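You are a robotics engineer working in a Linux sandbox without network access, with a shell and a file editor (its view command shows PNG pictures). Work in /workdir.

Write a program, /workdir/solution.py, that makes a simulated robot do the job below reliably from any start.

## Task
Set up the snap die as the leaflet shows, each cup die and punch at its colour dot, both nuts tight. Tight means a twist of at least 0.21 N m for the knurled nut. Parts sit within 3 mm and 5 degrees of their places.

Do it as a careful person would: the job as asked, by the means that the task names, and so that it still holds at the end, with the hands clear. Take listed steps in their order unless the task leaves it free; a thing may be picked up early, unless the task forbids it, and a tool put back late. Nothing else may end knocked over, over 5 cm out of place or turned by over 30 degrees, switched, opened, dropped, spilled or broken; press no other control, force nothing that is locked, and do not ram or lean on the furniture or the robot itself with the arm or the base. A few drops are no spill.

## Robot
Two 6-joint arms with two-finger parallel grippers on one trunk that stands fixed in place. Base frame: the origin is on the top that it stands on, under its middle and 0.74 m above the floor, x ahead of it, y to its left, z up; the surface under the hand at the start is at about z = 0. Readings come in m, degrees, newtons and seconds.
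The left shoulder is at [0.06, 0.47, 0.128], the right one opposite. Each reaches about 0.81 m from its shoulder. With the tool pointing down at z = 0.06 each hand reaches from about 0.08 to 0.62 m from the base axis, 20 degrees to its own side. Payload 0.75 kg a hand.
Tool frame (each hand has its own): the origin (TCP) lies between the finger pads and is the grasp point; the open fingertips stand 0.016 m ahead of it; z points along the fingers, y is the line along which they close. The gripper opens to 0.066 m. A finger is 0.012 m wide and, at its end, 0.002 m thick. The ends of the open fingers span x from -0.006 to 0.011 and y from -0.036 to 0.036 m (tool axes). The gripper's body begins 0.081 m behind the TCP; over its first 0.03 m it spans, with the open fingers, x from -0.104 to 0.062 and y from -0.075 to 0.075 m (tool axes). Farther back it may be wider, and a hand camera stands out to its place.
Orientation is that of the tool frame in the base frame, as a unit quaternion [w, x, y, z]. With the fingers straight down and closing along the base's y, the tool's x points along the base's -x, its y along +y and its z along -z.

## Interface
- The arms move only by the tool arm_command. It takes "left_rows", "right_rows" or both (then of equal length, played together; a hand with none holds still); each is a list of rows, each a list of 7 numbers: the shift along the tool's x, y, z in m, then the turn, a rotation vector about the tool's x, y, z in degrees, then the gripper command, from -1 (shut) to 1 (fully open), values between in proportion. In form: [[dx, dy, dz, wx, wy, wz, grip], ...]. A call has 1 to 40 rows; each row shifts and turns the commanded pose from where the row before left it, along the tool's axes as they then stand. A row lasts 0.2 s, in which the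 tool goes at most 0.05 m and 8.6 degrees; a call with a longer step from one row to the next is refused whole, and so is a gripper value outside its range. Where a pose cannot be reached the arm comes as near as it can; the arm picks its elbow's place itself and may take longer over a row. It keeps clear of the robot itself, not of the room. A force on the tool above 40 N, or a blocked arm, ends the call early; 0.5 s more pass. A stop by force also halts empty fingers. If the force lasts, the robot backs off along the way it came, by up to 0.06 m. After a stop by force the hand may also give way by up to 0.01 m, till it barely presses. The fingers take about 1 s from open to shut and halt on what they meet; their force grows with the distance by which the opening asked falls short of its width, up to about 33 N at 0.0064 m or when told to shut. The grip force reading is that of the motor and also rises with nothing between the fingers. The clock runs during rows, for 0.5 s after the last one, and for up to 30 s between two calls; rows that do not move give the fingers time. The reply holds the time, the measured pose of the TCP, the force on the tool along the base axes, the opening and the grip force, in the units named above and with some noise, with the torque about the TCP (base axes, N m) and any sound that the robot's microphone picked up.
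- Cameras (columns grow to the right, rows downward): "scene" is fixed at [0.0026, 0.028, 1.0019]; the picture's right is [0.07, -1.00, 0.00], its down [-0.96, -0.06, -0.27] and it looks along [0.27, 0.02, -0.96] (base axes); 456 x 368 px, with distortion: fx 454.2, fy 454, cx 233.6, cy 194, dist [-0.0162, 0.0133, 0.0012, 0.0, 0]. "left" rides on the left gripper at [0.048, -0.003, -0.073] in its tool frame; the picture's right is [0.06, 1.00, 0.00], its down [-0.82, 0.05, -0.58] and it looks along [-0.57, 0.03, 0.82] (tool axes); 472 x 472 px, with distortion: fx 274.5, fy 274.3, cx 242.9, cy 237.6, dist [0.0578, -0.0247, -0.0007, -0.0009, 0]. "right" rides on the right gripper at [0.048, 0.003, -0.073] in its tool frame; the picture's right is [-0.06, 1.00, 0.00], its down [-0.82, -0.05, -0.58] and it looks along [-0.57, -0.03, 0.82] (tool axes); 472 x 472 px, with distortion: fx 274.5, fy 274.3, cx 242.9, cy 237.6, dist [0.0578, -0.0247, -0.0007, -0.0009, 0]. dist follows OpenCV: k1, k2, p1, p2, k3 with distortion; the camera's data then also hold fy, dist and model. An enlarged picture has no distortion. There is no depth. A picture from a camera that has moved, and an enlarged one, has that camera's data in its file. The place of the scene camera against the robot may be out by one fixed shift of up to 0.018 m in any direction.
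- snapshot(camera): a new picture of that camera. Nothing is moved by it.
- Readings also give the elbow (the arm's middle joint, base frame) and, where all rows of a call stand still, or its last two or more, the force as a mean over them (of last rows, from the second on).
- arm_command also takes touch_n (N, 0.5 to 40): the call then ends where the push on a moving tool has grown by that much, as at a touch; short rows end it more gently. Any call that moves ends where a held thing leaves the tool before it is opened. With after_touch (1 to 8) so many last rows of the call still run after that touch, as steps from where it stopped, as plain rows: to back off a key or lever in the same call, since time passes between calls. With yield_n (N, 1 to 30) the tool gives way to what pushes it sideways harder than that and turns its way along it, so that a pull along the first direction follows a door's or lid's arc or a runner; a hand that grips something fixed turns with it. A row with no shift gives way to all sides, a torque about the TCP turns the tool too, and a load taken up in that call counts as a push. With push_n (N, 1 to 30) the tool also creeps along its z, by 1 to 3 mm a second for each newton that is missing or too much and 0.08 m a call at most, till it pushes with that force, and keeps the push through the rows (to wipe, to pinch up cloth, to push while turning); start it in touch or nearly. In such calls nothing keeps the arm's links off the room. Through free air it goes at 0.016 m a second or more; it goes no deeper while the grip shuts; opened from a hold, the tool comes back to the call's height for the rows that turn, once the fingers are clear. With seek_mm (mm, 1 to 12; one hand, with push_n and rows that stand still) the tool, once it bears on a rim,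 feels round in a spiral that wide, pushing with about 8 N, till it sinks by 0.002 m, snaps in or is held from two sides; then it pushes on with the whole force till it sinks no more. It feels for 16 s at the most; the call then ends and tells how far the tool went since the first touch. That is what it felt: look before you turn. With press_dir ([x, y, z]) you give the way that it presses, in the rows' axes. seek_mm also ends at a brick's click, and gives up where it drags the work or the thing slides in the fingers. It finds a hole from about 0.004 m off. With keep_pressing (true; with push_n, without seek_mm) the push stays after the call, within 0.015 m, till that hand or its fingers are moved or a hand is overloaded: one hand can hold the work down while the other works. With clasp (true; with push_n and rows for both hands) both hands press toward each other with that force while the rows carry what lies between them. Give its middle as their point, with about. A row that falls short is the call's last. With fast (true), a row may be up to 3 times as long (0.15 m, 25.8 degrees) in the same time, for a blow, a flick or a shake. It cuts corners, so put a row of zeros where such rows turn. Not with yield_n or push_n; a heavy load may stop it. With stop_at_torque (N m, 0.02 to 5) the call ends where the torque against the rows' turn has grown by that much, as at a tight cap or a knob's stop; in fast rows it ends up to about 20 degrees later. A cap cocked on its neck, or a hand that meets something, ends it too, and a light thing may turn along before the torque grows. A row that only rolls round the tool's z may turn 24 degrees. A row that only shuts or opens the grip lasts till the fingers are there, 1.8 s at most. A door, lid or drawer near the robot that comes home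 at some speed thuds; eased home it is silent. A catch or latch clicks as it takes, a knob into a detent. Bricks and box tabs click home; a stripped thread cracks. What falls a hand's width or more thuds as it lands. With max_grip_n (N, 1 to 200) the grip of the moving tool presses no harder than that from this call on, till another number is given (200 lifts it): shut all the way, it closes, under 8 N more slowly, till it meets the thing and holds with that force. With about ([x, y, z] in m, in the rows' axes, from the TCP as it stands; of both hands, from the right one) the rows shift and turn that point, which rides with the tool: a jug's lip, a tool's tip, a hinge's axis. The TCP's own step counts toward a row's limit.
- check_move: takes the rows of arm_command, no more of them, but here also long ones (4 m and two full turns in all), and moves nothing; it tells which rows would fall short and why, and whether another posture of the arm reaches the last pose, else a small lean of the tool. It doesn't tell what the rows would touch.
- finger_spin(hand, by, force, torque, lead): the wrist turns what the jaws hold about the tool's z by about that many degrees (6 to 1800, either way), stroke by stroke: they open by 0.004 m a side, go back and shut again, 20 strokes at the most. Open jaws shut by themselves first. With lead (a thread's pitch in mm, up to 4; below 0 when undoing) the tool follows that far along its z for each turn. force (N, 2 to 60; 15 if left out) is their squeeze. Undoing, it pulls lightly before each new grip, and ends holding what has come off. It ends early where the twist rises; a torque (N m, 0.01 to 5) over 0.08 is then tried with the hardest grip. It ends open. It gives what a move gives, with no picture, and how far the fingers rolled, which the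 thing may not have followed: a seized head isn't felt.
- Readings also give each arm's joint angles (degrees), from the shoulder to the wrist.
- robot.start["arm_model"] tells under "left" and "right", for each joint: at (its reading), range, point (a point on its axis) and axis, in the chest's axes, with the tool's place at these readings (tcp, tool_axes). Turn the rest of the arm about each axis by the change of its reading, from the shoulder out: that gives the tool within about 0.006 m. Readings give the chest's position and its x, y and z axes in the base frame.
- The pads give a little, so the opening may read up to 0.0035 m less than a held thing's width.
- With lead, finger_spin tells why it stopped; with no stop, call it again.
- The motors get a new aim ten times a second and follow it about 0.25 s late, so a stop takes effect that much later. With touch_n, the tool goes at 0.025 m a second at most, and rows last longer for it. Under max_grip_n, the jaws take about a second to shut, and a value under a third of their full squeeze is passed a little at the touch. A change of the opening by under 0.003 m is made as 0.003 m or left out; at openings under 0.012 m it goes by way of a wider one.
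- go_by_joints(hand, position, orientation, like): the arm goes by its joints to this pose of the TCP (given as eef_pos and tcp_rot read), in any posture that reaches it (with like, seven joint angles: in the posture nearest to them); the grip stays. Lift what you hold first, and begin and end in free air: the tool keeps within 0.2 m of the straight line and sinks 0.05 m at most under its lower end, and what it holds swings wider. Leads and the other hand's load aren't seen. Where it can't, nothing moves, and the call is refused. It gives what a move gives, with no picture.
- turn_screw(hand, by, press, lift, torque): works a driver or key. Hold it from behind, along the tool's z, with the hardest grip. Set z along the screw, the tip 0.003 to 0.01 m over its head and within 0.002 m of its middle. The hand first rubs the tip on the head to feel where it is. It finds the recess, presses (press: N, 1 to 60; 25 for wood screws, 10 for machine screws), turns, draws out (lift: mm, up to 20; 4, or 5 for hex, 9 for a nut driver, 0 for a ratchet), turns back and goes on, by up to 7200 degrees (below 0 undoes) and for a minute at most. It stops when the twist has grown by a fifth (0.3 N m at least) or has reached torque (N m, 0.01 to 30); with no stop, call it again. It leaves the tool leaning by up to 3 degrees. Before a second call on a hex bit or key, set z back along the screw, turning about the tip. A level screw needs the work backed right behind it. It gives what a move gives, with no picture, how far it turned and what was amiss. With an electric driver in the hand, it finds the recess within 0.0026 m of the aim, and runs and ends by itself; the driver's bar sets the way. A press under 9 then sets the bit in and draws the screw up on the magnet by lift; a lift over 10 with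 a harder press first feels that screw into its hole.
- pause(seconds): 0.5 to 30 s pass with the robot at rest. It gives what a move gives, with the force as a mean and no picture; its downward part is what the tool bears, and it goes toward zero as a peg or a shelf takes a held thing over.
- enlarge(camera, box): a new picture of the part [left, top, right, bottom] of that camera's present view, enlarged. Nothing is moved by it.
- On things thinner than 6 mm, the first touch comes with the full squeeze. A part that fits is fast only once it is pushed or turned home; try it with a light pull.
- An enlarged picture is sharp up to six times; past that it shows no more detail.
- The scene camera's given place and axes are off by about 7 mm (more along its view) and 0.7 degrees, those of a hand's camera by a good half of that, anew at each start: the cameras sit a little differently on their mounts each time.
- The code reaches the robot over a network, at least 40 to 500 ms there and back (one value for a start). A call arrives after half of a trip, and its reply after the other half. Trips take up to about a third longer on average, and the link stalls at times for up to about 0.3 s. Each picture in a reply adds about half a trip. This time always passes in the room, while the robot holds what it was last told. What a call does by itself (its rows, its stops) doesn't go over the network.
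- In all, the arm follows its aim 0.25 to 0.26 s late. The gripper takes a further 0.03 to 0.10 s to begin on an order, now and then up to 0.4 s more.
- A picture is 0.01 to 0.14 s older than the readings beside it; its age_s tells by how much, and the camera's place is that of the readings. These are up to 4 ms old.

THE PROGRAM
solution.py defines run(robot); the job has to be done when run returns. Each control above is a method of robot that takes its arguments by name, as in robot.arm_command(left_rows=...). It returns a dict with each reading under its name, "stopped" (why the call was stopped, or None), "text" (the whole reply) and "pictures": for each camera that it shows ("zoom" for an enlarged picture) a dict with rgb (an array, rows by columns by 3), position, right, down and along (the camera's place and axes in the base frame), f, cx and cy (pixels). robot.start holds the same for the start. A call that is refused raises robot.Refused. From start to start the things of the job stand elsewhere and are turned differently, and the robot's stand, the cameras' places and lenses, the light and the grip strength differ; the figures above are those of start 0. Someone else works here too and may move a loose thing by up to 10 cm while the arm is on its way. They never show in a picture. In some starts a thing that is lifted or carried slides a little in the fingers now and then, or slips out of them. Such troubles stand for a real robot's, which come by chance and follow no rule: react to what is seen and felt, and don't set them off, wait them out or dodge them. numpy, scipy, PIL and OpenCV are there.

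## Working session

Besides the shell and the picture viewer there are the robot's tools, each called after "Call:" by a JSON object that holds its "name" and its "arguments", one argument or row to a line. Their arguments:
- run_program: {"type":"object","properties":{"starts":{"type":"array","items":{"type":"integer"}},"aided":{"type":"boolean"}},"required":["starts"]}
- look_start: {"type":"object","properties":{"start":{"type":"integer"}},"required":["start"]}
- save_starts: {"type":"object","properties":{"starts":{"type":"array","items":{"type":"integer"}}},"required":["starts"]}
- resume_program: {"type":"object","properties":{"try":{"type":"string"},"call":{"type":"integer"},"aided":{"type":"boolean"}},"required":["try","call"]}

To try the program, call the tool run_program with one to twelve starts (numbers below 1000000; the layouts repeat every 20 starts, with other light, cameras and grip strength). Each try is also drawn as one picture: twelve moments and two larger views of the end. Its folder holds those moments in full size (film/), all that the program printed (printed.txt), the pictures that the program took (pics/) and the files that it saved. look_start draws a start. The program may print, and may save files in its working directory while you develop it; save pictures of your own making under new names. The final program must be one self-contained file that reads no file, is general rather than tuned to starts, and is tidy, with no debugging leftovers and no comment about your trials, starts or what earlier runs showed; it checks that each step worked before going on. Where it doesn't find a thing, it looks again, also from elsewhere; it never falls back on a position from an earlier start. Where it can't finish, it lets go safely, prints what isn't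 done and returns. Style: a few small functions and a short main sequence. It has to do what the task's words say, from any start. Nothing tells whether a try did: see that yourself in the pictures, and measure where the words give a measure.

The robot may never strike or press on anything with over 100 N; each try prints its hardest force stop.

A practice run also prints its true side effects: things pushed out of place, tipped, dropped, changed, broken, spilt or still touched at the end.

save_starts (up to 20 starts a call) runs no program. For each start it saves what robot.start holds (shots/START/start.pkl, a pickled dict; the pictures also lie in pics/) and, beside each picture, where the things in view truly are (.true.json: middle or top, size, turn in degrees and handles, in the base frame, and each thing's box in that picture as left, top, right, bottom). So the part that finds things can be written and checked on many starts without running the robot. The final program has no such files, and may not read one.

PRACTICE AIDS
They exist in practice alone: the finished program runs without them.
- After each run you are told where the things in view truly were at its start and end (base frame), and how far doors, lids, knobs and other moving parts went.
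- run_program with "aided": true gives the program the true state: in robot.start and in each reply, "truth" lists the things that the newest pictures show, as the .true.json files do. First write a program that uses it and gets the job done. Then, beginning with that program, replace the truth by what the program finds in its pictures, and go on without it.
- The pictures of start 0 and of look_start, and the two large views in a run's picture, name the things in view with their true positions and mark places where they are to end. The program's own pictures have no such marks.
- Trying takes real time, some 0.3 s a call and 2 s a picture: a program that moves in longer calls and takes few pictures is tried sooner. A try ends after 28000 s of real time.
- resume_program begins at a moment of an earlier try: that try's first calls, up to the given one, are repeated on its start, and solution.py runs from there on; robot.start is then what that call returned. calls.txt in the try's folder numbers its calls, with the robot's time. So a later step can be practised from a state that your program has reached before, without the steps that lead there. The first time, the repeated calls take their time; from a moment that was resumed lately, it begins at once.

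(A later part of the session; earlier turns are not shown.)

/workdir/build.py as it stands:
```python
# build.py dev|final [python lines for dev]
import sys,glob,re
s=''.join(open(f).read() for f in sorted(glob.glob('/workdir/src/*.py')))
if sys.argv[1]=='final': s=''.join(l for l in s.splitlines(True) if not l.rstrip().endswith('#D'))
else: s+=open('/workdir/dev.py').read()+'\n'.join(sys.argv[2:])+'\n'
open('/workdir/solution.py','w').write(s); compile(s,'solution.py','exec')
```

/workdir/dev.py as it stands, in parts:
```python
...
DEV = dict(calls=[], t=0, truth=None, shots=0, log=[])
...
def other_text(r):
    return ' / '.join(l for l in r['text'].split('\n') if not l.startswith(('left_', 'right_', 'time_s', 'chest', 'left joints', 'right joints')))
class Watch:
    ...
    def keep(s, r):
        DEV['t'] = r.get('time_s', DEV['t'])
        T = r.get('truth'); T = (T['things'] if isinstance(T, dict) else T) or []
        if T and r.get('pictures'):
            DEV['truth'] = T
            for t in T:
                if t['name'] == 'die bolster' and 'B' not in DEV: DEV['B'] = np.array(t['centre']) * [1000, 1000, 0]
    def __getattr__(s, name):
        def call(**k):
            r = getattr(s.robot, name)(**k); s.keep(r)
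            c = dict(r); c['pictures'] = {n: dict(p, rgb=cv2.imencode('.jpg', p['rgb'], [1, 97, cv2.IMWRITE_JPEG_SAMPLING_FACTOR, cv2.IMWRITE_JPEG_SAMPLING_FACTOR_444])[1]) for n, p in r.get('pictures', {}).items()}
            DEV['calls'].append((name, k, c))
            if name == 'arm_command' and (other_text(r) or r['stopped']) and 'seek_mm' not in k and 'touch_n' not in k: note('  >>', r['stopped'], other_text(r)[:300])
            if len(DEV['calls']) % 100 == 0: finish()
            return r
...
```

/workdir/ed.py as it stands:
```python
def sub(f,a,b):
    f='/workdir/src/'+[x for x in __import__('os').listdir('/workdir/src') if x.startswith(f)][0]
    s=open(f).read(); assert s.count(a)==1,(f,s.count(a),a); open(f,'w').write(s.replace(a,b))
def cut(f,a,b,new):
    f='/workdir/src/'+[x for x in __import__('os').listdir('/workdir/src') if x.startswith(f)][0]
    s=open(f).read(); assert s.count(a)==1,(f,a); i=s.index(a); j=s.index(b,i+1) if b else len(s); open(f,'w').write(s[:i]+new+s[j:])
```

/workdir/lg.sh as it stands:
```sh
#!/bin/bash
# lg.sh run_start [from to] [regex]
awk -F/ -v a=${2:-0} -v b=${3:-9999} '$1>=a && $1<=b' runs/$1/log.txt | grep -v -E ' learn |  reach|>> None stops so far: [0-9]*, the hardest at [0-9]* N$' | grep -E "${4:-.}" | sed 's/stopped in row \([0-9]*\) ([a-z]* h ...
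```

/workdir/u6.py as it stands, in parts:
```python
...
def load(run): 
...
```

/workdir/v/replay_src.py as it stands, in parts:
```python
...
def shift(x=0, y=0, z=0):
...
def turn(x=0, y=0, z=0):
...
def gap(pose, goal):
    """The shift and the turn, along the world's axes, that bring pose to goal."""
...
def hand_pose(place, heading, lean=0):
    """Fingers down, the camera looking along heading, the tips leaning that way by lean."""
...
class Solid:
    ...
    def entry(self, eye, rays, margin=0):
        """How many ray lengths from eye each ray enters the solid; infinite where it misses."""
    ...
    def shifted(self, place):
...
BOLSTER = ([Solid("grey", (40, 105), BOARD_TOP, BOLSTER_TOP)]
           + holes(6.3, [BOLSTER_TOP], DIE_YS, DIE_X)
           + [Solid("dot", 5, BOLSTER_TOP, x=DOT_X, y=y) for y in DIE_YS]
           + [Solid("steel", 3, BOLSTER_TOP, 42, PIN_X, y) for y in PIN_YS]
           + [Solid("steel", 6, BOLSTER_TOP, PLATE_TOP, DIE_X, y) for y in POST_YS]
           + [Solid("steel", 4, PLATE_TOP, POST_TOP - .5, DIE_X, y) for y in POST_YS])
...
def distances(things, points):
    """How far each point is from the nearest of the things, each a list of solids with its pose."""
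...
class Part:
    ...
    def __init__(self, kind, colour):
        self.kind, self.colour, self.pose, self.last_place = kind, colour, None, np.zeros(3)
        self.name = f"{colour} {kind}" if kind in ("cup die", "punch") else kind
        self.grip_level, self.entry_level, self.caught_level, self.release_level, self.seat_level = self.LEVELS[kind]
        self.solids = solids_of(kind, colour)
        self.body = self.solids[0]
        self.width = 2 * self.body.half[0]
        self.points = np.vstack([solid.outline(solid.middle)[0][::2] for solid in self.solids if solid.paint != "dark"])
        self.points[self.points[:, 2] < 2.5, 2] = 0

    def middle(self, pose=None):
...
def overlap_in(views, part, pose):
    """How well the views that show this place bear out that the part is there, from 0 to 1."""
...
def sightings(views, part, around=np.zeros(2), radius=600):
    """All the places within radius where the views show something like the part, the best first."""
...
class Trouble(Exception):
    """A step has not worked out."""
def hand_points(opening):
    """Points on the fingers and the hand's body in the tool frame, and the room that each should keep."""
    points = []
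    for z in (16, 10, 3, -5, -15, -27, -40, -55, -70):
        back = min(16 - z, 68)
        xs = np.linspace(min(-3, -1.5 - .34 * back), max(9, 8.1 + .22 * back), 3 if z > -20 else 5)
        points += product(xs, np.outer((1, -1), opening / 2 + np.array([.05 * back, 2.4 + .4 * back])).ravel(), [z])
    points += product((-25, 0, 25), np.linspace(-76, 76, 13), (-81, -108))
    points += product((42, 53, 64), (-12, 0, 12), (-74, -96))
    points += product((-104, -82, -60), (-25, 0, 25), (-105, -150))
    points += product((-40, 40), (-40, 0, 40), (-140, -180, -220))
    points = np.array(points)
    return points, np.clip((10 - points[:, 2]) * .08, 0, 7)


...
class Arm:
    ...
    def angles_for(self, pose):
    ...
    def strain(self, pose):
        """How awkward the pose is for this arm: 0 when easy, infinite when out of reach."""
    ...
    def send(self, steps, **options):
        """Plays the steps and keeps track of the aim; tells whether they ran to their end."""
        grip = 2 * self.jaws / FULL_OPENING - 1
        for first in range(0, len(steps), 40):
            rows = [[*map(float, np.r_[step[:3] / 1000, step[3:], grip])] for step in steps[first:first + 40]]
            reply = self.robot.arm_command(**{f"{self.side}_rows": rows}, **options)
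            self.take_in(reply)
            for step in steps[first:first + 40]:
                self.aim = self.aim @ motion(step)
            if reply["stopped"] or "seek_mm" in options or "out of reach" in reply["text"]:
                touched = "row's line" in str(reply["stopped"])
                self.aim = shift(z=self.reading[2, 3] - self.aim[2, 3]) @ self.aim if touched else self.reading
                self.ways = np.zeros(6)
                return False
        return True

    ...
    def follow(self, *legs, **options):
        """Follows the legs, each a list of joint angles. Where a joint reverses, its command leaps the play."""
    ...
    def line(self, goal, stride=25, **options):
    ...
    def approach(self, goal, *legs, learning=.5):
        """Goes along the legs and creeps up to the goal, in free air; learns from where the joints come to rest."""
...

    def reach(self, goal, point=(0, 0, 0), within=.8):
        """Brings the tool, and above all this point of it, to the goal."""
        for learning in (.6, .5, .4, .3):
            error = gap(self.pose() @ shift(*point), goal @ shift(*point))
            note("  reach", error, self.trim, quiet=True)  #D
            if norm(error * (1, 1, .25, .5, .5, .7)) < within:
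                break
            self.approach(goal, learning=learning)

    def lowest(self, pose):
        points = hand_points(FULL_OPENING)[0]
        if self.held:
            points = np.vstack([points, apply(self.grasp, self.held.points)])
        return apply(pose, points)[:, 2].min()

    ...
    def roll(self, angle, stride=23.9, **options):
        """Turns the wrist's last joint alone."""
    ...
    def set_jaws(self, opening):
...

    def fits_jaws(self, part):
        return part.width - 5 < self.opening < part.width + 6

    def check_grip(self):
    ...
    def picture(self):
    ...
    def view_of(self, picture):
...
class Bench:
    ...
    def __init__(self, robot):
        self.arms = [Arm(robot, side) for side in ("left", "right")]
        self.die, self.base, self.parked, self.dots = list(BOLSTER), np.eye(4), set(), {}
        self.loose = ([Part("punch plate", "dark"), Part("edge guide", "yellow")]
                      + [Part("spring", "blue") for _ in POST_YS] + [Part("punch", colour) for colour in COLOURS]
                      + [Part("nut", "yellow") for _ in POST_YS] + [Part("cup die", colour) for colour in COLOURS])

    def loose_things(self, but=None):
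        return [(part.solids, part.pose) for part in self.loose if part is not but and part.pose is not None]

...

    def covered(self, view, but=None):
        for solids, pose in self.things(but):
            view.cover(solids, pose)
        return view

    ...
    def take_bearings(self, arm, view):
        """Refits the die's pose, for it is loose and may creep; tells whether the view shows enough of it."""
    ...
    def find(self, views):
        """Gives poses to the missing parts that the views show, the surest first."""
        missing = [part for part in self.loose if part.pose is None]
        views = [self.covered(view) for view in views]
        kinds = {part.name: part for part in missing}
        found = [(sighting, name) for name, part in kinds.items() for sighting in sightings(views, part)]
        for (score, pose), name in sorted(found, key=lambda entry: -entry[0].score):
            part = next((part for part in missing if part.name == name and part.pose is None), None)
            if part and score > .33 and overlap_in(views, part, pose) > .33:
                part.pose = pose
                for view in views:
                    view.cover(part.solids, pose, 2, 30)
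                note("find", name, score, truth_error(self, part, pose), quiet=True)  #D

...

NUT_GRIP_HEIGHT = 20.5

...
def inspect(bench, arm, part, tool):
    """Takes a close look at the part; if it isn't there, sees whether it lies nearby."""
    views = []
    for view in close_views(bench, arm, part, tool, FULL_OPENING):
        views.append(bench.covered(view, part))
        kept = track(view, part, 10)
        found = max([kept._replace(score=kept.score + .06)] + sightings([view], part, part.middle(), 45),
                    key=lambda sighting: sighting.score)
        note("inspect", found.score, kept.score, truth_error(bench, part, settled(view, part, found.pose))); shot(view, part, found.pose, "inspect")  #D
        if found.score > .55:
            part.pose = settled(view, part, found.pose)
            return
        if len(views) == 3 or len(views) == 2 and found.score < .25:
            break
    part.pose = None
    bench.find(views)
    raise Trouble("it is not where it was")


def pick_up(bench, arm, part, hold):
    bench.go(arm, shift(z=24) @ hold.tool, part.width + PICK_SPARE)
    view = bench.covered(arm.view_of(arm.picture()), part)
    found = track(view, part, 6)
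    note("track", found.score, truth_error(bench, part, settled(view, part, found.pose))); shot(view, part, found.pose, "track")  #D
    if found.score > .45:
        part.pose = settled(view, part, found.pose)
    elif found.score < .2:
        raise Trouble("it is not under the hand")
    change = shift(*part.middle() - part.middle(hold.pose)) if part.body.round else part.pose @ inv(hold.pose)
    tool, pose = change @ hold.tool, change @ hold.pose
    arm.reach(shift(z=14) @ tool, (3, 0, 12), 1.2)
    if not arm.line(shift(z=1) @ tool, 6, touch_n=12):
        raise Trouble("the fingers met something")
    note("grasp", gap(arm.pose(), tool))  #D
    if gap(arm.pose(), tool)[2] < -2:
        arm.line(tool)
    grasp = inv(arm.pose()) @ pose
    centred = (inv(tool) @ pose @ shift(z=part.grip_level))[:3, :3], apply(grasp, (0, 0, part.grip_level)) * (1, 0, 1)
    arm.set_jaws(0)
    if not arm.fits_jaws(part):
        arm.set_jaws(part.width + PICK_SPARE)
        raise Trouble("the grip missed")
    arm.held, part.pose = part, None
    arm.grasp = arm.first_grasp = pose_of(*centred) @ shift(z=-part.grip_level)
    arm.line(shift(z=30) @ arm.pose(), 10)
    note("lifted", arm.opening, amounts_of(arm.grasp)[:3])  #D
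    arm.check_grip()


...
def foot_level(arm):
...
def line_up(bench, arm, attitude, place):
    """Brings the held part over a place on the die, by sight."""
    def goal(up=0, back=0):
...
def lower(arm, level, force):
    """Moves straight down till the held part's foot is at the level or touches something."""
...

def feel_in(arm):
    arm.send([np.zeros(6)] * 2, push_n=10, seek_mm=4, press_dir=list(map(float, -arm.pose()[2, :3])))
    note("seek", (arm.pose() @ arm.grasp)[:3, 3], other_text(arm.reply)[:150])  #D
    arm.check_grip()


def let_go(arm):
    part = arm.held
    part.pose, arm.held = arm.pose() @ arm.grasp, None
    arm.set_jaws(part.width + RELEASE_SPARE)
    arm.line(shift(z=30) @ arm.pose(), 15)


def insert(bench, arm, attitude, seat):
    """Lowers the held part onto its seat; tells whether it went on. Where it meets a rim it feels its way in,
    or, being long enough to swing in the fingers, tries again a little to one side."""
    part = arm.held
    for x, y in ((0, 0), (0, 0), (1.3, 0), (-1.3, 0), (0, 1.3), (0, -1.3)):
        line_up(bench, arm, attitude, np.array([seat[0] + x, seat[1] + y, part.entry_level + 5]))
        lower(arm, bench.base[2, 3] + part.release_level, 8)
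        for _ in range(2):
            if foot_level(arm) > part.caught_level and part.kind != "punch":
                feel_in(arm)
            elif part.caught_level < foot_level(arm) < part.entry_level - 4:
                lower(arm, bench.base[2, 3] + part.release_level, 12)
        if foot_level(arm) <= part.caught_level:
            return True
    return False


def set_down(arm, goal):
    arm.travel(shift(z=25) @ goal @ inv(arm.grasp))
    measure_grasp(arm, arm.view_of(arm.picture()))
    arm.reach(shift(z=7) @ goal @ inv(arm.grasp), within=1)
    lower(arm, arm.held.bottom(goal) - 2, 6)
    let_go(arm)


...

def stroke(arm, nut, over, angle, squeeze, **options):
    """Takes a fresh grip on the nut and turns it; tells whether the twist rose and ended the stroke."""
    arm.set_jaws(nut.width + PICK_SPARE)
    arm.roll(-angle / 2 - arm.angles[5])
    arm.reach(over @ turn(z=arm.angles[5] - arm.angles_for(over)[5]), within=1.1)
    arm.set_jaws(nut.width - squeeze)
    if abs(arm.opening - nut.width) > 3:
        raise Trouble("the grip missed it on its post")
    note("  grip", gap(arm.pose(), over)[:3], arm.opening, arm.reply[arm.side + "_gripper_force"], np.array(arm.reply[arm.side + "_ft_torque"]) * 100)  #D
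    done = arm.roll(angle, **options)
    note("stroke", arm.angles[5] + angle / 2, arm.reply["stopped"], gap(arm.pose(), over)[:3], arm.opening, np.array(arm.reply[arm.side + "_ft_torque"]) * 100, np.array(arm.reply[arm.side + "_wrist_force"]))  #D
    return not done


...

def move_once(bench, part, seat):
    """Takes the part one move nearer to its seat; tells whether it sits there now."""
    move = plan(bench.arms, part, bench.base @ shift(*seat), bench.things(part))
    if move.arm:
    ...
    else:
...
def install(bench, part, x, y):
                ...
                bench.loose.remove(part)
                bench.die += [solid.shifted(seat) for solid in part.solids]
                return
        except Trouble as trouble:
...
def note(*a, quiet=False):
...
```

```bash
cd /workdir && W=170 ./lg.sh 017_start2 270 420 '==|stroke|  grip|seated|TROUBLE|lower|seek' | head -60
```

```text
270/711 lower True [-8.1 -34.9 92.5] [-3.3 -7.1 -3.8]
278/728 lower False [-6.7 -32.9 61.3] [0.9 -0.6 2.1]
282/733 seated 0.60 0.64 [0.1 0.4 -0.6 -1.2 0 0] E(-1.2 -0.8 0.1) t0:3
282/733 == red punch [-11.5 -362.1 53.9]
296/771 lower False [-8.1 34.5 55.7] [1.5 1.4 0.5]
300/777 seated 0.67 0.80 [0 0.1 -4.0 -0.5 0 0] E(-0.1 0.9 3.3) t0:3
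300/777 == nut [-86.9 -143.9 19.6]
319/832 lower False [-7.6 87.3 98.7] [0.8 2.3 8.4]
331/862   grip [-0.3 -0.1 3.1] 26.20 5.50 [4.0 0 -3.0]
332/866 stroke 300.53 None [-0.4 -0.1 4.8] 25.20 [-11.0 -12.0 -1.0] [-1.7 0.3 0.3]
336/874   grip [-0.1 0.3 1.2] 28.00 11.20 [10.0 11.0 0]
337/878 stroke 299.91 None [-0.7 0.2 2.5] 27.30 [13.0 1.0 -2.0] [1.2 -2.7 2.7]
341/887   grip [-0.3 -0.8 2.2] 28.00 11.60 [1.0 6.0 0]
342/891 stroke 300.40 None [0.6 -0.6 3.4] 26.90 [-7.0 -10.0 6.0] [-1.3 2.6 1.9]
346/900   grip [-0.5 0 1.6] 28.00 12.00 [11.0 9.0 -3.0]
347/903 stroke 300.10 None [-0.7 -0.2 3.3] 27.30 [12.0 2.0 5.0] [1.6 -3.2 0.4]
351/913   grip [-0.1 0.5 0.7] 28.00 10.80 [-12.0 -5.0 -2.0]
352/916 stroke 299.69 None [-0.9 0.2 2.2] 27.30 [12.0 2.0 3.0] [1.9 -3.7 3.1]
356/926   grip [0 -0.6 3.0] 28.00 12.10 [-8.0 -2.0 -3.0]
357/930 stroke 300.43 None [0.2 -0.3 3.8] 27.30 [10.0 -1.0 3.0] [1.0 -0.5 6.0]
361/939   grip [-0.4 0.4 1.0] 28.30 12.00 [12.0 10.0 -3.0]
362/943 stroke 300.10 None [-0.8 0.1 2.3] 27.30 [18.0 -4.0 3.0] [1.3 -2.7 3.2]
366/952   grip [-0.5 -0.3 2.3] 28.00 11.80 [5.0 1.0 2.0]
367/955 stroke 151.24 row9: the torque grew by the amount asked [0.7 -1.0 3.3] 27.60 [15.0 10.0 -5.0] [0.9 -0.8 1.1]
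374/970   grip [-4.4 0.4 2.3] 28.00 19.90 [-11.0 -9.0 1.0]
375/973 stroke 25.86 row12: the torque grew by the amount asked [-3.9 2.2 2.9] 27.30 [9.0 11.0 1.0] [1.5 -2.2 1.8]
380/983   grip [-0.3 0 2.6] 28.00 19.90 [-1.0 3.0 1.0]
381/994 stroke 100.46 None [-0.9 -3.0 4.4] 26.90 [-3.0 -1.0 23.0] [-2.3 4.3 0.9]
386/1006   grip [-0.5 -0.6 0.7] 28.30 10.90 [-7.0 -3.0 -1.0]
387/1007 stroke 22.08 row3: the torque grew by the amount asked [-1.0 -1.3 1.6] 28.30 [-8.0 -7.0 -4.0] [-2.1 3.2 0.3]
390/1012   grip [-0.5 0.3 1.3] 28.00 19.80 [3.0 4.0 11.0]
391/1023 stroke 98.50 None [-1.1 -2.4 1.8] 26.90 [2.0 -2.0 23.0] [-0.2 2.2 -0.3]
396/1033   grip [-0.4 -0.2 2.2] 28.30 11.30 [-5.0 -4.0 2.0]
397/1035 stroke 25.51 row3: the torque grew by the amount asked [-0.8 -0.4 2.3] 28.30 [8.0 11.0 -7.0] [0.6 -0.6 1.6]
400/1039   grip [-0.3 0.3 2.2] 28.00 20.00 [7.0 5.0 5.0]
401/1050 stroke 99.05 None [-1.7 -4.3 2.7] 26.90 [18.0 6.0 18.0] [-1.3 4.3 -0.5]
405/1058   grip [-0.7 -0.8 2.1] 28.30 11.50 [0 0 -4.0]
406/1060 stroke 24.76 row3: the torque grew by the amount asked [-1.5 -1.6 2.2] 28.70 [-12.0 -10.0 -6.0] [-2.9 3.3 -1.2]
410/1068   grip [0.3 0.2 0.7] 28.00 19.80 [12.0 13.0 -2.0]
411/1074 stroke 52.73 row20: the torque grew by the amount asked [2.0 -4.6 2.9] 26.20 [-7.0 3.0 3.0] [-1.6 1.3 5.6]
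416/1084   grip [-0.4 0.2 0.6] 28.00 20.10 [11.0 3.0 3.0]
417/1096 stroke 100.89 None [-2.7 -6.2 3.2] 26.20 [20.0 9.0 5.0] [0 5.3 5.0]
```

```bash
cd /workdir && python - <<'E'
import pickle,numpy as np
for run,a,b in (('017_start2',362,418),('017_start6',330,420),('017_start0',330,420)):
    st,C=pickle.load(open(f'runs/{run}/calls.pkl','rb'))
    print(run,len(C))
    shown=False
    for i in range(a,min(b,len(C))):
        n,k,r=C[i-1]
        T=r.get('truth'); T=(T['things'] if isinstance(T,dict) else T) or []
        N=[t for t in T if 'nut' in t['name'] and t['centre'][2]>.09]
        if N and not shown: print(N[0]); shown=True
        if 'stop_at_torque' in k:
            s='left' if 'left_rows' in k else 'right'
            print(i,k['stop_at_torque'],len(k[s+'_rows']),'J6',r[s+'_joint angles'][-1],'T',r[s+'_ft_torque'][2],[(t['yaw'],round(t['centre'][2]*1000,1)) for t in N],[t['yaw'] for t in T if 'bolster' in t['name']],r['stopped'] and 'stop')
E
```

```text
017_start2 518
{'name': 'knurled nut', 'centre': [0.307, 0.09, 0.099], 'size': [0.029, 0.028, 0.014], 'yaw': -135.0, 'tilt': 0, 'foot_top_z': [0.092, 0.106]}
362 0.1 13 J6 -150.2 T 0.03 [(-135.0, 99.0)] [-90.0] None
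367 0.1 13 J6 -1.3 T -0.05 [(86.0, 99.0)] [-90.0] stop
375 0.3 34 J6 24.1 T 0.01 [(78.0, 99.0)] [-90.0] stop
381 0.3 34 J6 -50.4 T 0.23 [(78.0, 99.0)] [-90.0] None
387 0.1 13 J6 128.0 T -0.04 [(78.0, 99.0)] [-90.0] stop
391 0.3 34 J6 -48.6 T 0.23 [(78.0, 99.0)] [-90.0] None
397 0.1 13 J6 124.5 T -0.07 [(78.0, 99.0)] [-90.0] stop
401 0.3 34 J6 -49.0 T 0.18 [(78.0, 99.0)] [-90.0] None
406 0.1 13 J6 125.1 T -0.06 [(78.0, 99.0)] [-90.0] stop
411 0.3 34 J6 -2.8 T 0.03 [(78.0, 99.0)] [-90.0] stop
417 0.3 34 J6 -51.0 T 0.05 [(78.0, 99.0)] [-90.0] None
017_start6 455
{'name': 'knurled nut', 'centre': [0.306, 0.04, 0.1], 'size': [0.029, 0.028, 0.014], 'yaw': -4.0, 'tilt': 0, 'foot_top_z': [0.093, 0.107]}
332 0.1 13 J6 -150.1 T 0.02 [(56.0, 99.0)] [-90.0] None
338 0.1 13 J6 36.9 T -0.02 [(-55.0, 99.0)] [-90.0] stop
344 0.3 34 J6 38.5 T -0.17 [(-57.0, 99.0)] [-90.0] stop
351 0.3 34 J6 36.6 T -0.08 [(-57.0, 99.0)] [-90.0] stop
404 0.1 13 J6 149.9 T 0.03 [(-49.0, 99.0), (-23.0, 105.0)] [-93.0] None
409 0.1 13 J6 150.6 T 0.03 [(-49.0, 99.0), (48.0, 104.0)] [-93.0] None
414 0.1 13 J6 150.2 T 0.08 [(-49.0, 99.0), (120.0, 103.0)] [-93.0] None
419 0.1 13 J6 150.7 T 0.02 [(-49.0, 99.0), (-169.0, 102.0)] [-93.0] None
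017_start0 598
{'name': 'knurled nut', 'centre': [0.304, 0.137, 0.132], 'size': [0.029, 0.028, 0.014], 'yaw': -141.0, 'tilt': 0, 'foot_top_z': [0.125, 0.14]}
```

```bash
cd /workdir && cp -r src src_017 && python - <<'E'
from ed import *
# ---- shapes
sub('a','''        self.kind, self.colour, self.pose, self.last_place = kind, colour, None, np.zeros(3)
''','''        self.kind, self.colour, self.pose, self.last_place = kind, colour, None, np.zeros(3)
        self.bad_holds = []
''')
# ---- arm
sub('e','''    points += product((-25, 0, 25), np.linspace(-76, 76, 13), (-81, -108))
''','''    points += product(np.linspace(-25, 25, 6), np.linspace(-76, 76, 16), [-81])
    points += product((-25, 0, 25), np.linspace(-76, 76, 13), [-108])
''')
sub('e','''if reply["stopped"] or "seek_mm" in options or "out of reach"''','''if reply["stopped"] or "out of reach"''')
cut('e','    def reach(self','    def lowest','''    def reach(self, goal, point=(0, 0, 0), within=.8, in_height=3):
        """Brings the tool, and above all this point of it, to the goal."""
        for learning in (.6, .5, .4, .3):
            error = gap(self.pose() @ shift(*point), goal @ shift(*point))
            note("  reach", error, self.trim, quiet=True)  #D
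            if norm(error * (1, 1, within / in_height, .5, .5, .7)) < within:
                break
            self.approach(goal, learning=learning)

    def relax(self):
        """Puts each joint's command in the middle of its play, so that the arm presses on nothing and stays put."""
        self.ways = np.zeros(6)
        self.follow([self.angles])

''')
sub('e','''    def fits_jaws(self, part):
        return part.width - 5 < self.opening < part.width + 6
''','''    def fits_jaws(self, part):
        return part.width - 5 < self.opening < part.width + 6
''')
# ---- bench
sub('g','''        self.die, self.base, self.parked, self.dots = list(BOLSTER), np.eye(4), set(), {}
''','''        self.base, self.parked, self.dots, self.fitted, self.mistakes = np.eye(4), set(), {}, {}, []
''')
sub('g','''    def loose_things(self, but=None):''','''    @property
    def die(self):
        return BOLSTER + [solid.shifted(seat) for part, seat in self.fitted.items() for solid in part.solids]

    def loose_things(self, but=None):''')
sub('g','''    def covered(self, view, but=None):''','''    def has_room(self, part, pose):
        """Whether no other part is known to be where this one would be."""
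        others = self.loose_things(part) + [(other.solids, self.base @ shift(*seat)) for other, seat in self.fitted.items()]
        return distances(others, part.middle(pose)[None])[0] > 3

    def trust(self, part, pose):
        """Less than 1 where a closer look has shown before that such a part is not there."""
        return .6 ** sum(name == part.name and norm(place - part.middle(pose)) < 15 for name, place in self.mistakes)

    def covered(self, view, but=None):''')
sub('g','''        found = [(sighting, name) for name, part in kinds.items() for sighting in sightings(views, part)]
        for (score, pose), name in sorted(found, key=lambda entry: -entry[0].score):
            part = next((part for part in missing if part.name == name and part.pose is None), None)
            if part and score > .33 and overlap_in(views, part, pose) > .33:
''','''        found = [(score * self.trust(part, pose), pose, name)
                 for name, part in kinds.items() for score, pose in sightings(views, part)]
        for score, pose, name in sorted(found, key=lambda entry: -entry[0]):
            part = next((part for part in missing if part.name == name and part.pose is None), None)
            if part and score > .33 and self.has_room(part, pose) and overlap_in(views, part, pose) > .33:
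''')
E
cat t7.py t21.py rp.py
```

```text
from t9 import *
def setup(s):
    b=bench_of(s); P=[]
    for k,c in [('cup die','red'),('edge guide','yellow'),('spring','blue'),('punch plate','dark'),('punch','red'),('nut','yellow')]:
        for t in sorted([t for t in TR[s%20] if t['name']==NM[k]],key=lambda t:-t['centre'][1]):
            c0=np.array(t['centre'])*1000-DEV['B']; tilt,yaw=t['tilt'],t['yaw']
            p=Part(k,c); att=np.eye(4) if p.body.round else turn(z=yaw-90)
            if tilt>=15: att=att@turn(y=tilt*(np.sign(att[0,0]) if k=='punch plate' else 1))
            p.pose=shift(*c0)@att@shift(z=-HT[k]/2); P.append(p)
    return b.arms,P
if __name__=='__main__':
  for s in map(int,sys.argv[1:]):
    arms,P=setup(s); fixed=list(BOLSTER); t0=time.time(); line=[]
    seats=[(DIE_X,-34),(DIE_X,34),(DIE_X,0),(PIN_X,0),(DIE_X,85),(DIE_X,-85),(DIE_X,0),(DIE_X,0),(DIE_X,-34),(DIE_X,34),(DIE_X,85),(DIE_X,-85)]
    for i,(p,xy) in enumerate(zip(P,seats)):
        seat=shift(*xy,p.seat_level); things=SURROUNDINGS+[(fixed+HOLDERS,np.eye(4))]+[(q.solids,q.pose) for q in P[i+1:]]; o=p.kind[-3:]; worst=0
        for it in range(4):
            m=plan(arms,p,seat,things)
            if m.arm is None: o+=' FAIL'; worst=99; break
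            ln=lambda t:np.degrees(np.arcsin(np.clip(t[2,0],-1,1)))
            o+=' %s%.0f/%.0f:%.1f'%(m.arm.side[0],ln(m.pick.tool),ln(m.place.tool),m.pick.cost+m.place.cost); worst=max(worst,m.pick.cost+m.place.cost+2*it)
            if m.to_seat: break
            p.pose=m.place.pose
        fixed+=[so.shifted(seat[:3,3]) for so in p.solids]
        if worst>1.5: line.append(o)
    print(s,len(P),*line,'%.0fs'%(time.time()-t0),sep='|',flush=True)
from t7 import *
rng=np.random.default_rng(int(sys.argv[1]))
for n in range(5):
  for kind in('edge guide','punch','nut','spring','cup die'):
    s=int(rng.integers(20)); arms,P=setup(s); p=[q for q in P if q.kind==kind][0]; i=P.index(p)
    things=SURROUNDINGS+[(BOLSTER+HOLDERS,np.eye(4))]+[(q.solids,q.pose) for q in P[i+1:]]
    att={'edge guide':turn(y=90),'punch':turn(y=83),'nut':turn(y=rng.choice([180,38,180])),'spring':turn(y=90),'cup die':turn(y=90)}[kind]; att=turn(z=rng.uniform(0,360))@att
    for _ in range(999):
        xy=np.array([rng.uniform(-160,150),rng.uniform(-330,330)]); p.pose=shift(*xy,floor_under(np.r_[xy,0])-p.bottom(att))@att
        if distances(things,apply(p.pose,p.points)).min()>10: break
    seat=shift(*{'edge guide':(PIN_X,0),'punch':(DIE_X,0),'cup die':(DIE_X,0)}.get(kind,(DIE_X,85)),p.seat_level); o='%s %s '%(kind,xy.round()); t0=time.time()
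    for it in range(4):
        m=plan(arms,p,seat,things)
        if m.arm is None: o+=' FAIL'; break
        ln=lambda t:np.degrees(np.arcsin(np.clip(t[2,0],-1,1)))
        o+=' %s%.0f/%.0f:%.1f'%(m.arm.side[0],ln(m.pick.tool),ln(m.place.tool),m.pick.cost+m.place.cost)
        if m.to_seat: break
        p.pose=m.place.pose
    print(o,'%.0fs'%(time.time()-t0),flush=True)
# import rp; rp.load(run, ncalls) -> replays and exposes everything in rp.G
import sys,glob,pickle,os,cv2
def source(extra=''):
    G={}
    s=''.join(open(f).read() for f in sorted(glob.glob('/workdir/src/*.py')))+open('/workdir/dev.py').read()+extra
    open('/workdir/v/replay_src.py','w').write(s); exec(compile(s,'/workdir/v/replay_src.py','exec'),G); return G
class End(BaseException): pass
def decode(r): return dict(r,pictures={c:dict(p,rgb=cv2.imdecode(p['rgb'],1)) for c,p in r['pictures'].items()})
def load(run,N,quiet=True):
    G=source(); st,calls=pickle.load(open(run+'/calls.pkl','rb'))
    os.system('rm -rf /workdir/v/r; mkdir -p /workdir/v/r'); G['DEV']['replay']='/workdir/v/r/'
    if quiet: G['note']=lambda *a,**k:None
    class R:
        Refused=type('Refused',(Exception,),{}); start=st; i=0
        def __getattr__(s,name):
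            def call(**k):
                if s.i>=min(N,len(calls)): raise End()
                n,_,r=calls[s.i]
                if n!=name: print('diverged at',s.i,n,name); raise End()
                s.i+=1; return decode(r)
            return call
    try: G['run'](R())
    except End: pass
    G['calls']=calls; G['bench']=G['DEV']['bench']; return G
```

```bash
cd /workdir && python - <<'E'
from ed import *
sub('h','''        found = max([kept._replace(score=kept.score + .06)] + sightings([view], part, part.middle(), 45),
                    key=lambda sighting: sighting.score)
''','''        others = [other for other in sightings([view], part, part.middle(), 45) if bench.has_room(part, other.pose)]
        found = max([kept._replace(score=kept.score + .06)] + others, key=lambda sighting: sighting.score)
''')
sub('h','''    part.pose = None
    bench.find(views)
''','''    bench.mistakes.append((part.name, part.middle()))
    part.pose = None
    bench.find(views)
''')
sub('h','''    if not arm.line(shift(z=1) @ tool, 6, touch_n=12):
        raise Trouble("the fingers met something")
    note("grasp", gap(arm.pose(), tool))  #D
    if gap(arm.pose(), tool)[2] < -2:
        arm.line(tool)
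''','''    part.bad_holds.append(tool)
    free = arm.line(shift(z=1) @ tool, 6, touch_n=12)
    note("grasp", gap(arm.pose(), tool))  #D
    if free and gap(arm.pose(), tool)[2] < -2:
        free = arm.line(tool, 3, touch_n=8)
    if not free or gap(arm.pose(), tool)[2] < -3.5:
        raise Trouble("the fingers met something")
''')
sub('h','''    arm.held, part.pose = part, None
    arm.grasp = arm''','''    arm.held, part.pose, part.bad_holds = part, None, []
    arm.grasp = arm''')
cut('h','def feel_in','def let_go','')
cut('h','def insert','def set_down','''def insert(bench, arm, attitude, seat):
    """Lowers the held part onto its seat; tells whether it went on. Where it meets a rim it looks and tries again,
    later a little to one side."""
    part = arm.held
    for x, y in [(0, 0)] * 3 + [(1, 0), (-1, 0), (0, 1), (0, -1), (1.3, 1.3), (-1.3, -1.3), (-1.3, 1.3), (1.3, -1.3)]:
        line_up(bench, arm, attitude, np.array([seat[0] + x, seat[1] + y, part.entry_level + 5]))
        lower(arm, bench.base[2, 3] + part.release_level, 8)
        if part.caught_level < foot_level(arm) < part.entry_level - 4:
            lower(arm, bench.base[2, 3] + part.release_level, 10)
        if foot_level(arm) <= part.caught_level:
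            return True
    return False


''')
cut('h','def stroke','def move_once','''def grip_nut(arm, nut, over, wrist):
    """Lets go of the nut, turns the wrist to this angle and takes a fresh grip."""
    arm.set_jaws(nut.width + PICK_SPARE)
    arm.roll(wrist - arm.angles[5])
    arm.reach(over @ turn(z=arm.angles[5] - arm.angles_for(over)[5]), within=1.1, in_height=2)
    arm.relax()
    arm.set_jaws(0)
    note("  grip", gap(arm.pose(), over)[:3], arm.opening, arm.reply[arm.side + "_gripper_force"], np.array(arm.reply[arm.side + "_ft_torque"]) * 100)  #D
    if not arm.fits_jaws(nut):
        raise Trouble("the grip missed it on its post")


def stroke(arm, nut, over, angle, **options):
    """Turns the nut once; tells whether the twist rose and ended the stroke. The nut centres the hand,
    which shows where its post is."""
    grip_nut(arm, nut, over, -angle / 2)
    done = arm.roll(angle, **options)
    note("stroke", arm.angles[5] + angle / 2, arm.reply["stopped"], gap(arm.pose(), over)[:3], arm.opening, arm.reply[arm.side + "_ft_torque"][2], nut_truth(arm))  #D
    if done and angle > 180:
        over[:2, 3] = (over[:2, 3] + arm.pose()[:2, 3]) / 2
    return not done


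def tighten(bench, nut, seat):
    """Runs the nut down and twists it tight; returns the arm that did it."""
    def pose_for(arm):
        pose = bench.base @ hand_pose(np.add(seat, (0, 0, NUT_GRIP_HEIGHT)), 0)
        return pose @ turn(z=-arm.angles_for(pose)[5])

    arm = min(bench.arms, key=lambda arm: arm.strain(pose_for(arm)))
    bench.go(arm, shift(z=25) @ pose_for(arm), nut.width + PICK_SPARE)
    bench.take_bearings(arm, arm.view_of(arm.picture()))
    over = pose_for(arm)
    arm.reach(over, within=1.1, in_height=2)
    try:
        any(stroke(arm, nut, over, 300, stop_at_torque=.1) for _ in range(7))
        return experiment(bench, arm, nut, over)  #D
    finally:
        arm.set_jaws(nut.width + RELEASE_SPARE)
        arm.line(shift(z=30) @ arm.pose(), 15)


''')
sub('h','''                bench.die += [solid.shifted(seat) for solid in part.solids]
''','''                bench.fitted[part] = seat
''')
sub('h','NUT_GRIP_HEIGHT = 20.5','NUT_GRIP_HEIGHT = 22')
s=open('dev.py').read()
s=s.replace('''        if T and r.get('pictures'):
            DEV['truth'] = T
''','''        if T:
            DEV['truth'] = T
            if 'B' in DEV: watch_die(T)
''').replace("""'B' not in DEV: DEV['B']""","""'B' not in DEV: DEV['B']""")
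s=s.replace("rgb=cv2.imencode('.jpg', p['rgb'], [1, 97, cv2.IMWRITE_JPEG_SAMPLING_FACTOR, cv2.IMWRITE_JPEG_SAMPLING_FACTOR_444])[1]","rgb=cv2.imencode('.png', p['rgb'])[1]")
s=s.replace("(other_text(r) or r['stopped']) and 'seek_mm' not in k and 'touch_n' not in k:","(other_text(r) or r['stopped']) and 'touch_n' not in k and 'stop_at_torque' not in k:")
s=s.replace("'left joints', 'right joints')","'left joints', 'right joints', 'stops so far')")
s+='''def watch_die(T):
    for t in T:
        c = np.array(t['centre']) * 1000 - DEV['B']
        if t['name'] == 'die bolster':
            now = np.r_[c[:2], (t['yaw'] + 180) % 180 - 90]
            if abs(now - DEV.get('bolster', np.zeros(3))).max() > 1.5: DEV['bolster'] = now; note('!! bolster', now)
def nut_truth(arm):
    N = [t for t in DEV['truth'] or [] if t['name'] == 'knurled nut']
    if not N: return ''
    t = min(N, key=lambda t: norm(np.array(t['centre']) * 1000 - DEV['B'] - arm.pose()[:3, 3]))
    DEV['yaw'] = t['yaw']
    return 'nut y%d z%.0f' % (t['yaw'], t['centre'][2] * 1000)
'''
open('dev.py','w').write(s)
E
cat > exp1.txt <<'E'
DEV["only"]=["nut"]
def experiment(bench, arm, nut, over):
    T=lambda: arm.reply[arm.side + "_ft_torque"][2]
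    grip_nut(arm, nut, over, -150); arm.roll(70); ys=[]
    for k in range(70):
        arm.roll(3); note('x', arm.angles[5], T(), nut_truth(arm), gap(arm.pose(), over)[:3]); ys.append(DEV['yaw'])
        if len(ys)>7 and ys[-1]==ys[-7]: break
    V=[(22,0,3,0),(22,0,23.9,0),(25,0,3,0),(19,0,3,0),(19,2.5,3,0),(22,2.5,3,0),(19,0,23.9,0),(19,0,12,0),(19,0,3,4),(19,0,3,-4)]
    for H,xo,stride,tilt in V:
        o=shift(z=19-22)@over
        grip_nut(arm, nut, o, 25); arm.roll(-60, 12); note('undo', T(), nut_truth(arm))
        o=shift(z=H-22)@over
        arm.set_jaws(nut.width + PICK_SPARE); arm.roll(-40 - arm.angles[5])
        g=o @ turn(z=arm.angles[5] - arm.angles_for(o)[5]) @ shift(x=-xo) @ shift(z=12)@turn(x=tilt)@shift(z=-12)
        arm.reach(g, (0,0,12), within=.8, in_height=1.2); arm.relax(); arm.set_jaws(0); e=gap(arm.pose(), g)
        arm.roll(85, stride); note('V', H, xo, stride, tilt, 'T', T(), nut_truth(arm), e[:3], gap(arm.pose(), o)[:3], arm.opening, arm.reply[arm.side + "_gripper_force"])
    raise KeyError('end')
E
python build.py dev "$(cat exp1.txt)" && echo ok
```

```text
ok
```

Call:
{"name": "run_program", "arguments": {
  "starts": [2,3,6,11],
  "aided": true
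}}

```text
start 2: the program ran to its end; ended at 884 s after 354 calls; force stops 0; side effects: none; picture: runs/021_start2/film.png
truly, at the start (base frame, m): cup die middle [0.198, 0.194, 0.022], turned -7.0 degrees; snap punch middle [0.303, -0.357, 0.034], turned -45.0 degrees; cup die middle [0.244, 0.155, 0.022], turned -93.0 degrees; snap punch middle [0.415, -0.182, 0.034], turned 154.0 degrees; cup die middle [0.169, 0.245, 0.013], turned 119.0 degrees; snap punch middle [0.362, -0.246, 0.035], turned -23.0 degrees; die spring middle [0.354, 0.374, 0.032], turned -58.0 degrees; die spring middle [0.332, 0.205, 0.032], turned 102.0 degrees; edge guide middle [0.125, 0.05, 0.007], turned 110.0 degrees; punch plate middle [0.474, 0.088, 0.022], turned -97.0 degrees; knurled nut middle [0.226, -0.142, 0.016], turned 43.0 degrees; knurled nut middle [0.188, -0.222, 0.016], turned -98.0 degrees; die bolster middle [0.315, 0.005, 0.057], turned -90.0 degrees; snap die kit board middle [0.345, 0.005, 0.025], turned -90.0 degrees; snap die leaflet middle [0.62, 0.075, 0.133], turned -90.0 degrees
truly, at the end (base frame, m): cup die middle [0.198, 0.194, 0.022], turned -7.0 degrees; snap punch middle [0.303, -0.357, 0.034], turned -45.0 degrees; cup die middle [0.244, 0.155, 0.022], turned -93.0 degrees; snap punch middle [0.415, -0.182, 0.034], turned 154.0 degrees; cup die middle [0.169, 0.245, 0.013], turned 119.0 degrees; snap punch middle [0.362, -0.246, 0.035], turned -23.0 degrees; die spring middle [0.354, 0.374, 0.032], turned -58.0 degrees; die spring middle [0.332, 0.205, 0.032], turned 102.0 degrees; edge guide middle [0.125, 0.05, 0.007], turned 110.0 degrees; punch plate middle [0.474, 0.088, 0.022], turned -97.0 degrees; knurled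 nut middle [0.317, 0.088, 0.099], turned 69.0 degrees; knurled nut middle [0.188, -0.222, 0.016], turned -98.0 degrees; orange t-shirt middle [0.351, -0.518, 0.038], its own corners (two of the hem, then the upper outer ends) [[0.359, -0.598, 0.006], [0.347, -0.527, 0.005], [0.449, -0.469, 0.005], [0.275, -0.573, 0.005]], the middle of its top edge [0.375, -0.431, 0.012], 20% lying open; pressing basket middle [0.36, -0.522, 0.05], turned 0.0 degrees; die bolster middle [0.32, 0.003, 0.057], turned -93.0 degrees; snap die kit board middle [0.345, 0.004, 0.025], turned -90.0 degrees
nut: the grip missed it on its post
nut: it slipped out of the fingers
nut: it slipped out of the fingers
nut: it slipped out of the fingers
nut: it slipped out of the fingers
nut: it slipped out of the fingers
nut: it slipped out of the fingers
nut: it slipped out of the fingers
nut: it slipped out of the fingers
Not finished: the nut is not in its place.

start 3: the program ran to its end; ended at 635 s after 324 calls; force stops 0; side effects: none; picture: runs/021_start3/film.png
truly, at the start (base frame, m): cup die middle [0.206, 0.211, 0.022], turned 34.0 degrees; snap punch middle [0.389, -0.411, 0.034], turned -62.0 degrees; cup die middle [0.258, 0.099, 0.022], turned -124.0 degrees; snap punch middle [0.381, -0.207, 0.034], turned -113.0 degrees; cup die middle [0.227, 0.263, 0.022], turned -138.0 degrees; snap punch middle [0.422, -0.283, 0.034], turned 95.0 degrees; die spring middle [0.452, 0.327, 0.032], turned -19.0 degrees; die spring middle [0.315, 0.24, 0.032], turned 9.0 degrees; edge guide middle [0.197, 0.015, 0.016], turned 176.0 degrees; punch plate middle [0.456, 0.045, 0.023], turned 78.0 degrees; die bolster middle [0.315, -0.045, 0.057], turned -90.0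 degrees; snap die kit board middle [0.345, -0.045, 0.025], turned -90.0 degrees; snap die leaflet middle [0.617, -0.071, 0.133], turned -91.0 degrees
truly, at the end (base frame, m): cup die middle [0.206, 0.211, 0.022], turned 34.0 degrees; snap punch middle [0.389, -0.411, 0.034], turned -62.0 degrees; cup die middle [0.258, 0.099, 0.022], turned -124.0 degrees; snap punch middle [0.381, -0.207, 0.034], turned -113.0 degrees; cup die middle [0.227, 0.263, 0.022], turned -138.0 degrees; snap punch middle [0.422, -0.283, 0.034], turned 95.0 degrees; die spring middle [0.452, 0.327, 0.032], turned -19.0 degrees; die spring middle [0.315, 0.24, 0.032], turned 9.0 degrees; edge guide middle [0.197, 0.015, 0.016], turned 176.0 degrees; punch plate middle [0.456, 0.045, 0.023], turned 78.0 degrees; knurled nut middle [0.308, 0.04, 0.099], turned -54.0 degrees; knurled nut middle [0.232, -0.335, 0.016], turned 50.0 degrees; die bolster middle [0.316, -0.045, 0.057], turned -90.0 degrees; snap die kit board middle [0.345, -0.045, 0.025], turned -90.0 degrees; orange t-shirt middle [0.351, -0.568, 0.038], its own corners (two of the hem, then the upper outer ends) [[0.359, -0.648, 0.006], [0.347, -0.577, 0.005], [0.449, -0.519, 0.005], [0.275, -0.623, 0.005]], the middle of its top edge [0.375, -0.481, 0.012], 20% lying open; pressing basket middle [0.36, -0.572, 0.05], turned 0.0 degrees
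CRASH       ~~~~~~~~~^^^^^^^^^^^^^^^^^^^
  File "solution.py", line 1395, in move_once
    arm = tighten(bench, part, seat)
  File "solution.py", line 1365, in tighten
    return experiment(bench, arm, nut, over)  #D
  File "solution.py", line 1552, in experiment
    raise KeyError('end')
KeyError: 'end'

start 6: the program ran to its end; ended at 694 s after 317 calls; force stops 0; side effects: none; picture: runs/021_start6/film.png
truly, at the start (base frame, m): cup die middle [0.285, 0.18, 0.024], turned -90.0 degrees; snap punch middle [0.312, -0.338, 0.034], turned 119.0 degrees; cup die middle [0.175, 0.165, 0.013], turned -43.0 degrees; snap punch middle [0.323, -0.221, 0.034], turned -179.0 degrees; cup die middle [0.255, 0.224, 0.022], turned 83.0 degrees; snap punch middle [0.456, -0.307, 0.034], turned -73.0 degrees; die spring middle [0.473, 0.278, 0.032], turned 90.0 degrees; die spring middle [0.379, 0.051, 0.032], turned -95.0 degrees; edge guide middle [0.172, 0.009, 0.013], turned -119.0 degrees; punch plate middle [0.435, -0.045, 0.025], turned -90.0 degrees; knurled nut middle [0.255, -0.246, 0.016], turned 31.0 degrees; knurled nut middle [0.285, -0.295, 0.016], turned -90.0 degrees; die bolster middle [0.315, -0.045, 0.057], turned -90.0 degrees; snap die kit board middle [0.345, -0.045, 0.025], turned -90.0 degrees; snap die leaflet middle [0.62, -0.066, 0.133], turned -89.0 degrees
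truly, at the end (base frame, m): cup die middle [0.285, 0.18, 0.024], turned -90.0 degrees; snap punch middle [0.312, -0.338, 0.034], turned 119.0 degrees; cup die middle [0.175, 0.165, 0.013], turned -43.0 degrees; snap punch middle [0.323, -0.221, 0.034], turned -179.0 degrees; cup die middle [0.255, 0.224, 0.022], turned 83.0 degrees; snap punch middle [0.456, -0.307, 0.034], turned -73.0 degrees; die spring middle [0.473, 0.278, 0.032], turned 90.0 degrees; die spring middle [0.379, 0.051, 0.032], turned -95.0 degrees; edge guide middle [0.172, 0.009, 0.013], turned -118.0 degrees; punch plate middle [0.435, -0.045, 0.025], turned -90.0 degrees; knurled nut middle [0.3, 0.04, 0.099], turned -27.0 degrees; knurled nut middle [0.285, -0.295, 0.016], turned -90.0 degrees; orange t-shirt middle [0.351, -0.568, 0.038], its own corners (two of the hem, then the upper outer ends) [[0.359, -0.648, 0.006], [0.347, -0.577, 0.005], [0.449, -0.519, 0.005], [0.275, -0.623, 0.005]], the middle of its top edge [0.375, -0.481, 0.012], 20% lying open; pressing basket middle [0.36, -0.572, 0.05], turned 0.0 degrees; die bolster middle [0.312, -0.045, 0.057], turned -88.0 degrees; snap die kit board middle [0.345, -0.045, 0.025], turned -90.0 degrees
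nut: the grip missed it on its post
nut: it slipped out of the fingers
nut: it slipped out of the fingers
nut: it slipped out of the fingers
nut: it slipped out of the fingers
nut: it slipped out of the fingers
nut: the fingers met something
nut: it slipped out of the fingers
nut: it slipped out of the fingers
Not finished: the nut is not in its place.

start 11: the program ran to its end; ended at 574 s after 284 calls; force stops 0; side effects: none; picture: runs/021_start11/film.png
truly, at the start (base frame, m): cup die middle [0.168, 0.185, 0.013], turned 131.0 degrees; cup die middle [0.278, 0.098, 0.022], turned -33.0 degrees; snap punch middle [0.328, -0.179, 0.034], turned -25.0 degrees; cup die middle [0.219, 0.254, 0.022], turned 65.0 degrees; snap punch middle [0.364, -0.32, 0.036], turned 139.0 degrees; die spring middle [0.339, 0.305, 0.032], turned 41.0 degrees; die spring middle [0.406, 0.203, 0.032], turned 16.0 degrees; edge guide middle [0.23, -0.243, 0.016], turned -99.0 degrees; punch plate middle [0.456, -0.18, 0.022], turned -84.0 degrees; knurled nut middle [0.175, -0.241, 0.011], turned -47.0 degrees; knurled nut middle [0.293, -0.337, 0.016], turned 59.0 degrees; die bolster middle [0.315, -0.045, 0.057], turned -90.0 degrees; snap die kit board middle [0.345, -0.045, 0.025], turned -90.0 degrees; snap die leaflet middle [0.612, -0.045, 0.133], turned -90.0 degrees
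truly, at the end (base frame, m): cup die middle [0.168, 0.185, 0.013], turned 131.0 degrees; snap punch middle [0.383, -0.402, 0.034], turned 23.0 degrees; cup die middle [0.278, 0.098, 0.022], turned -33.0 degrees; snap punch middle [0.328, -0.179, 0.034], turned -25.0 degrees; cup die middle [0.219, 0.254, 0.022], turned 65.0 degrees; snap punch middle [0.364, -0.32, 0.036], turned 139.0 degrees; die spring middle [0.339, 0.305, 0.032], turned 41.0 degrees; die spring middle [0.406, 0.203, 0.032], turned 16.0 degrees; edge guide middle [0.23, -0.243, 0.016], turned -99.0 degrees; punch plate middle [0.456, -0.181, 0.022], turned -84.0 degrees; knurled nut middle [0.308, 0.04, 0.099], turned 180.0 degrees; knurled nut middle [0.293, -0.337, 0.016], turned 59.0 degrees; die bolster middle [0.315, -0.045, 0.057], turned -90.0 degrees; snap die kit board middle [0.345, -0.045, 0.025], turned -90.0 degrees; orange t-shirt middle [0.351, -0.568, 0.038], its own corners (two of the hem, then the upper outer ends) [[0.359, -0.648, 0.006], [0.347, -0.577, 0.005], [0.449, -0.519, 0.005], [0.275, -0.623, 0.005]], the middle of its top edge [0.375, -0.481, 0.012], 20% lying open; pressing basket middle [0.36, -0.572, 0.05], turned 0.0 degrees
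CRASH       ~~~~~~~~~^^^^^^^^^^^^^^^^^^^
  File "solution.py", line 1395, in move_once
    arm = tighten(bench, part, seat)
  File "solution.py", line 1365, in tighten
    return experiment(bench, arm, nut, over)  #D
  File "solution.py", line 1552, in experiment
    raise KeyError('end')
KeyError: 'end'
```

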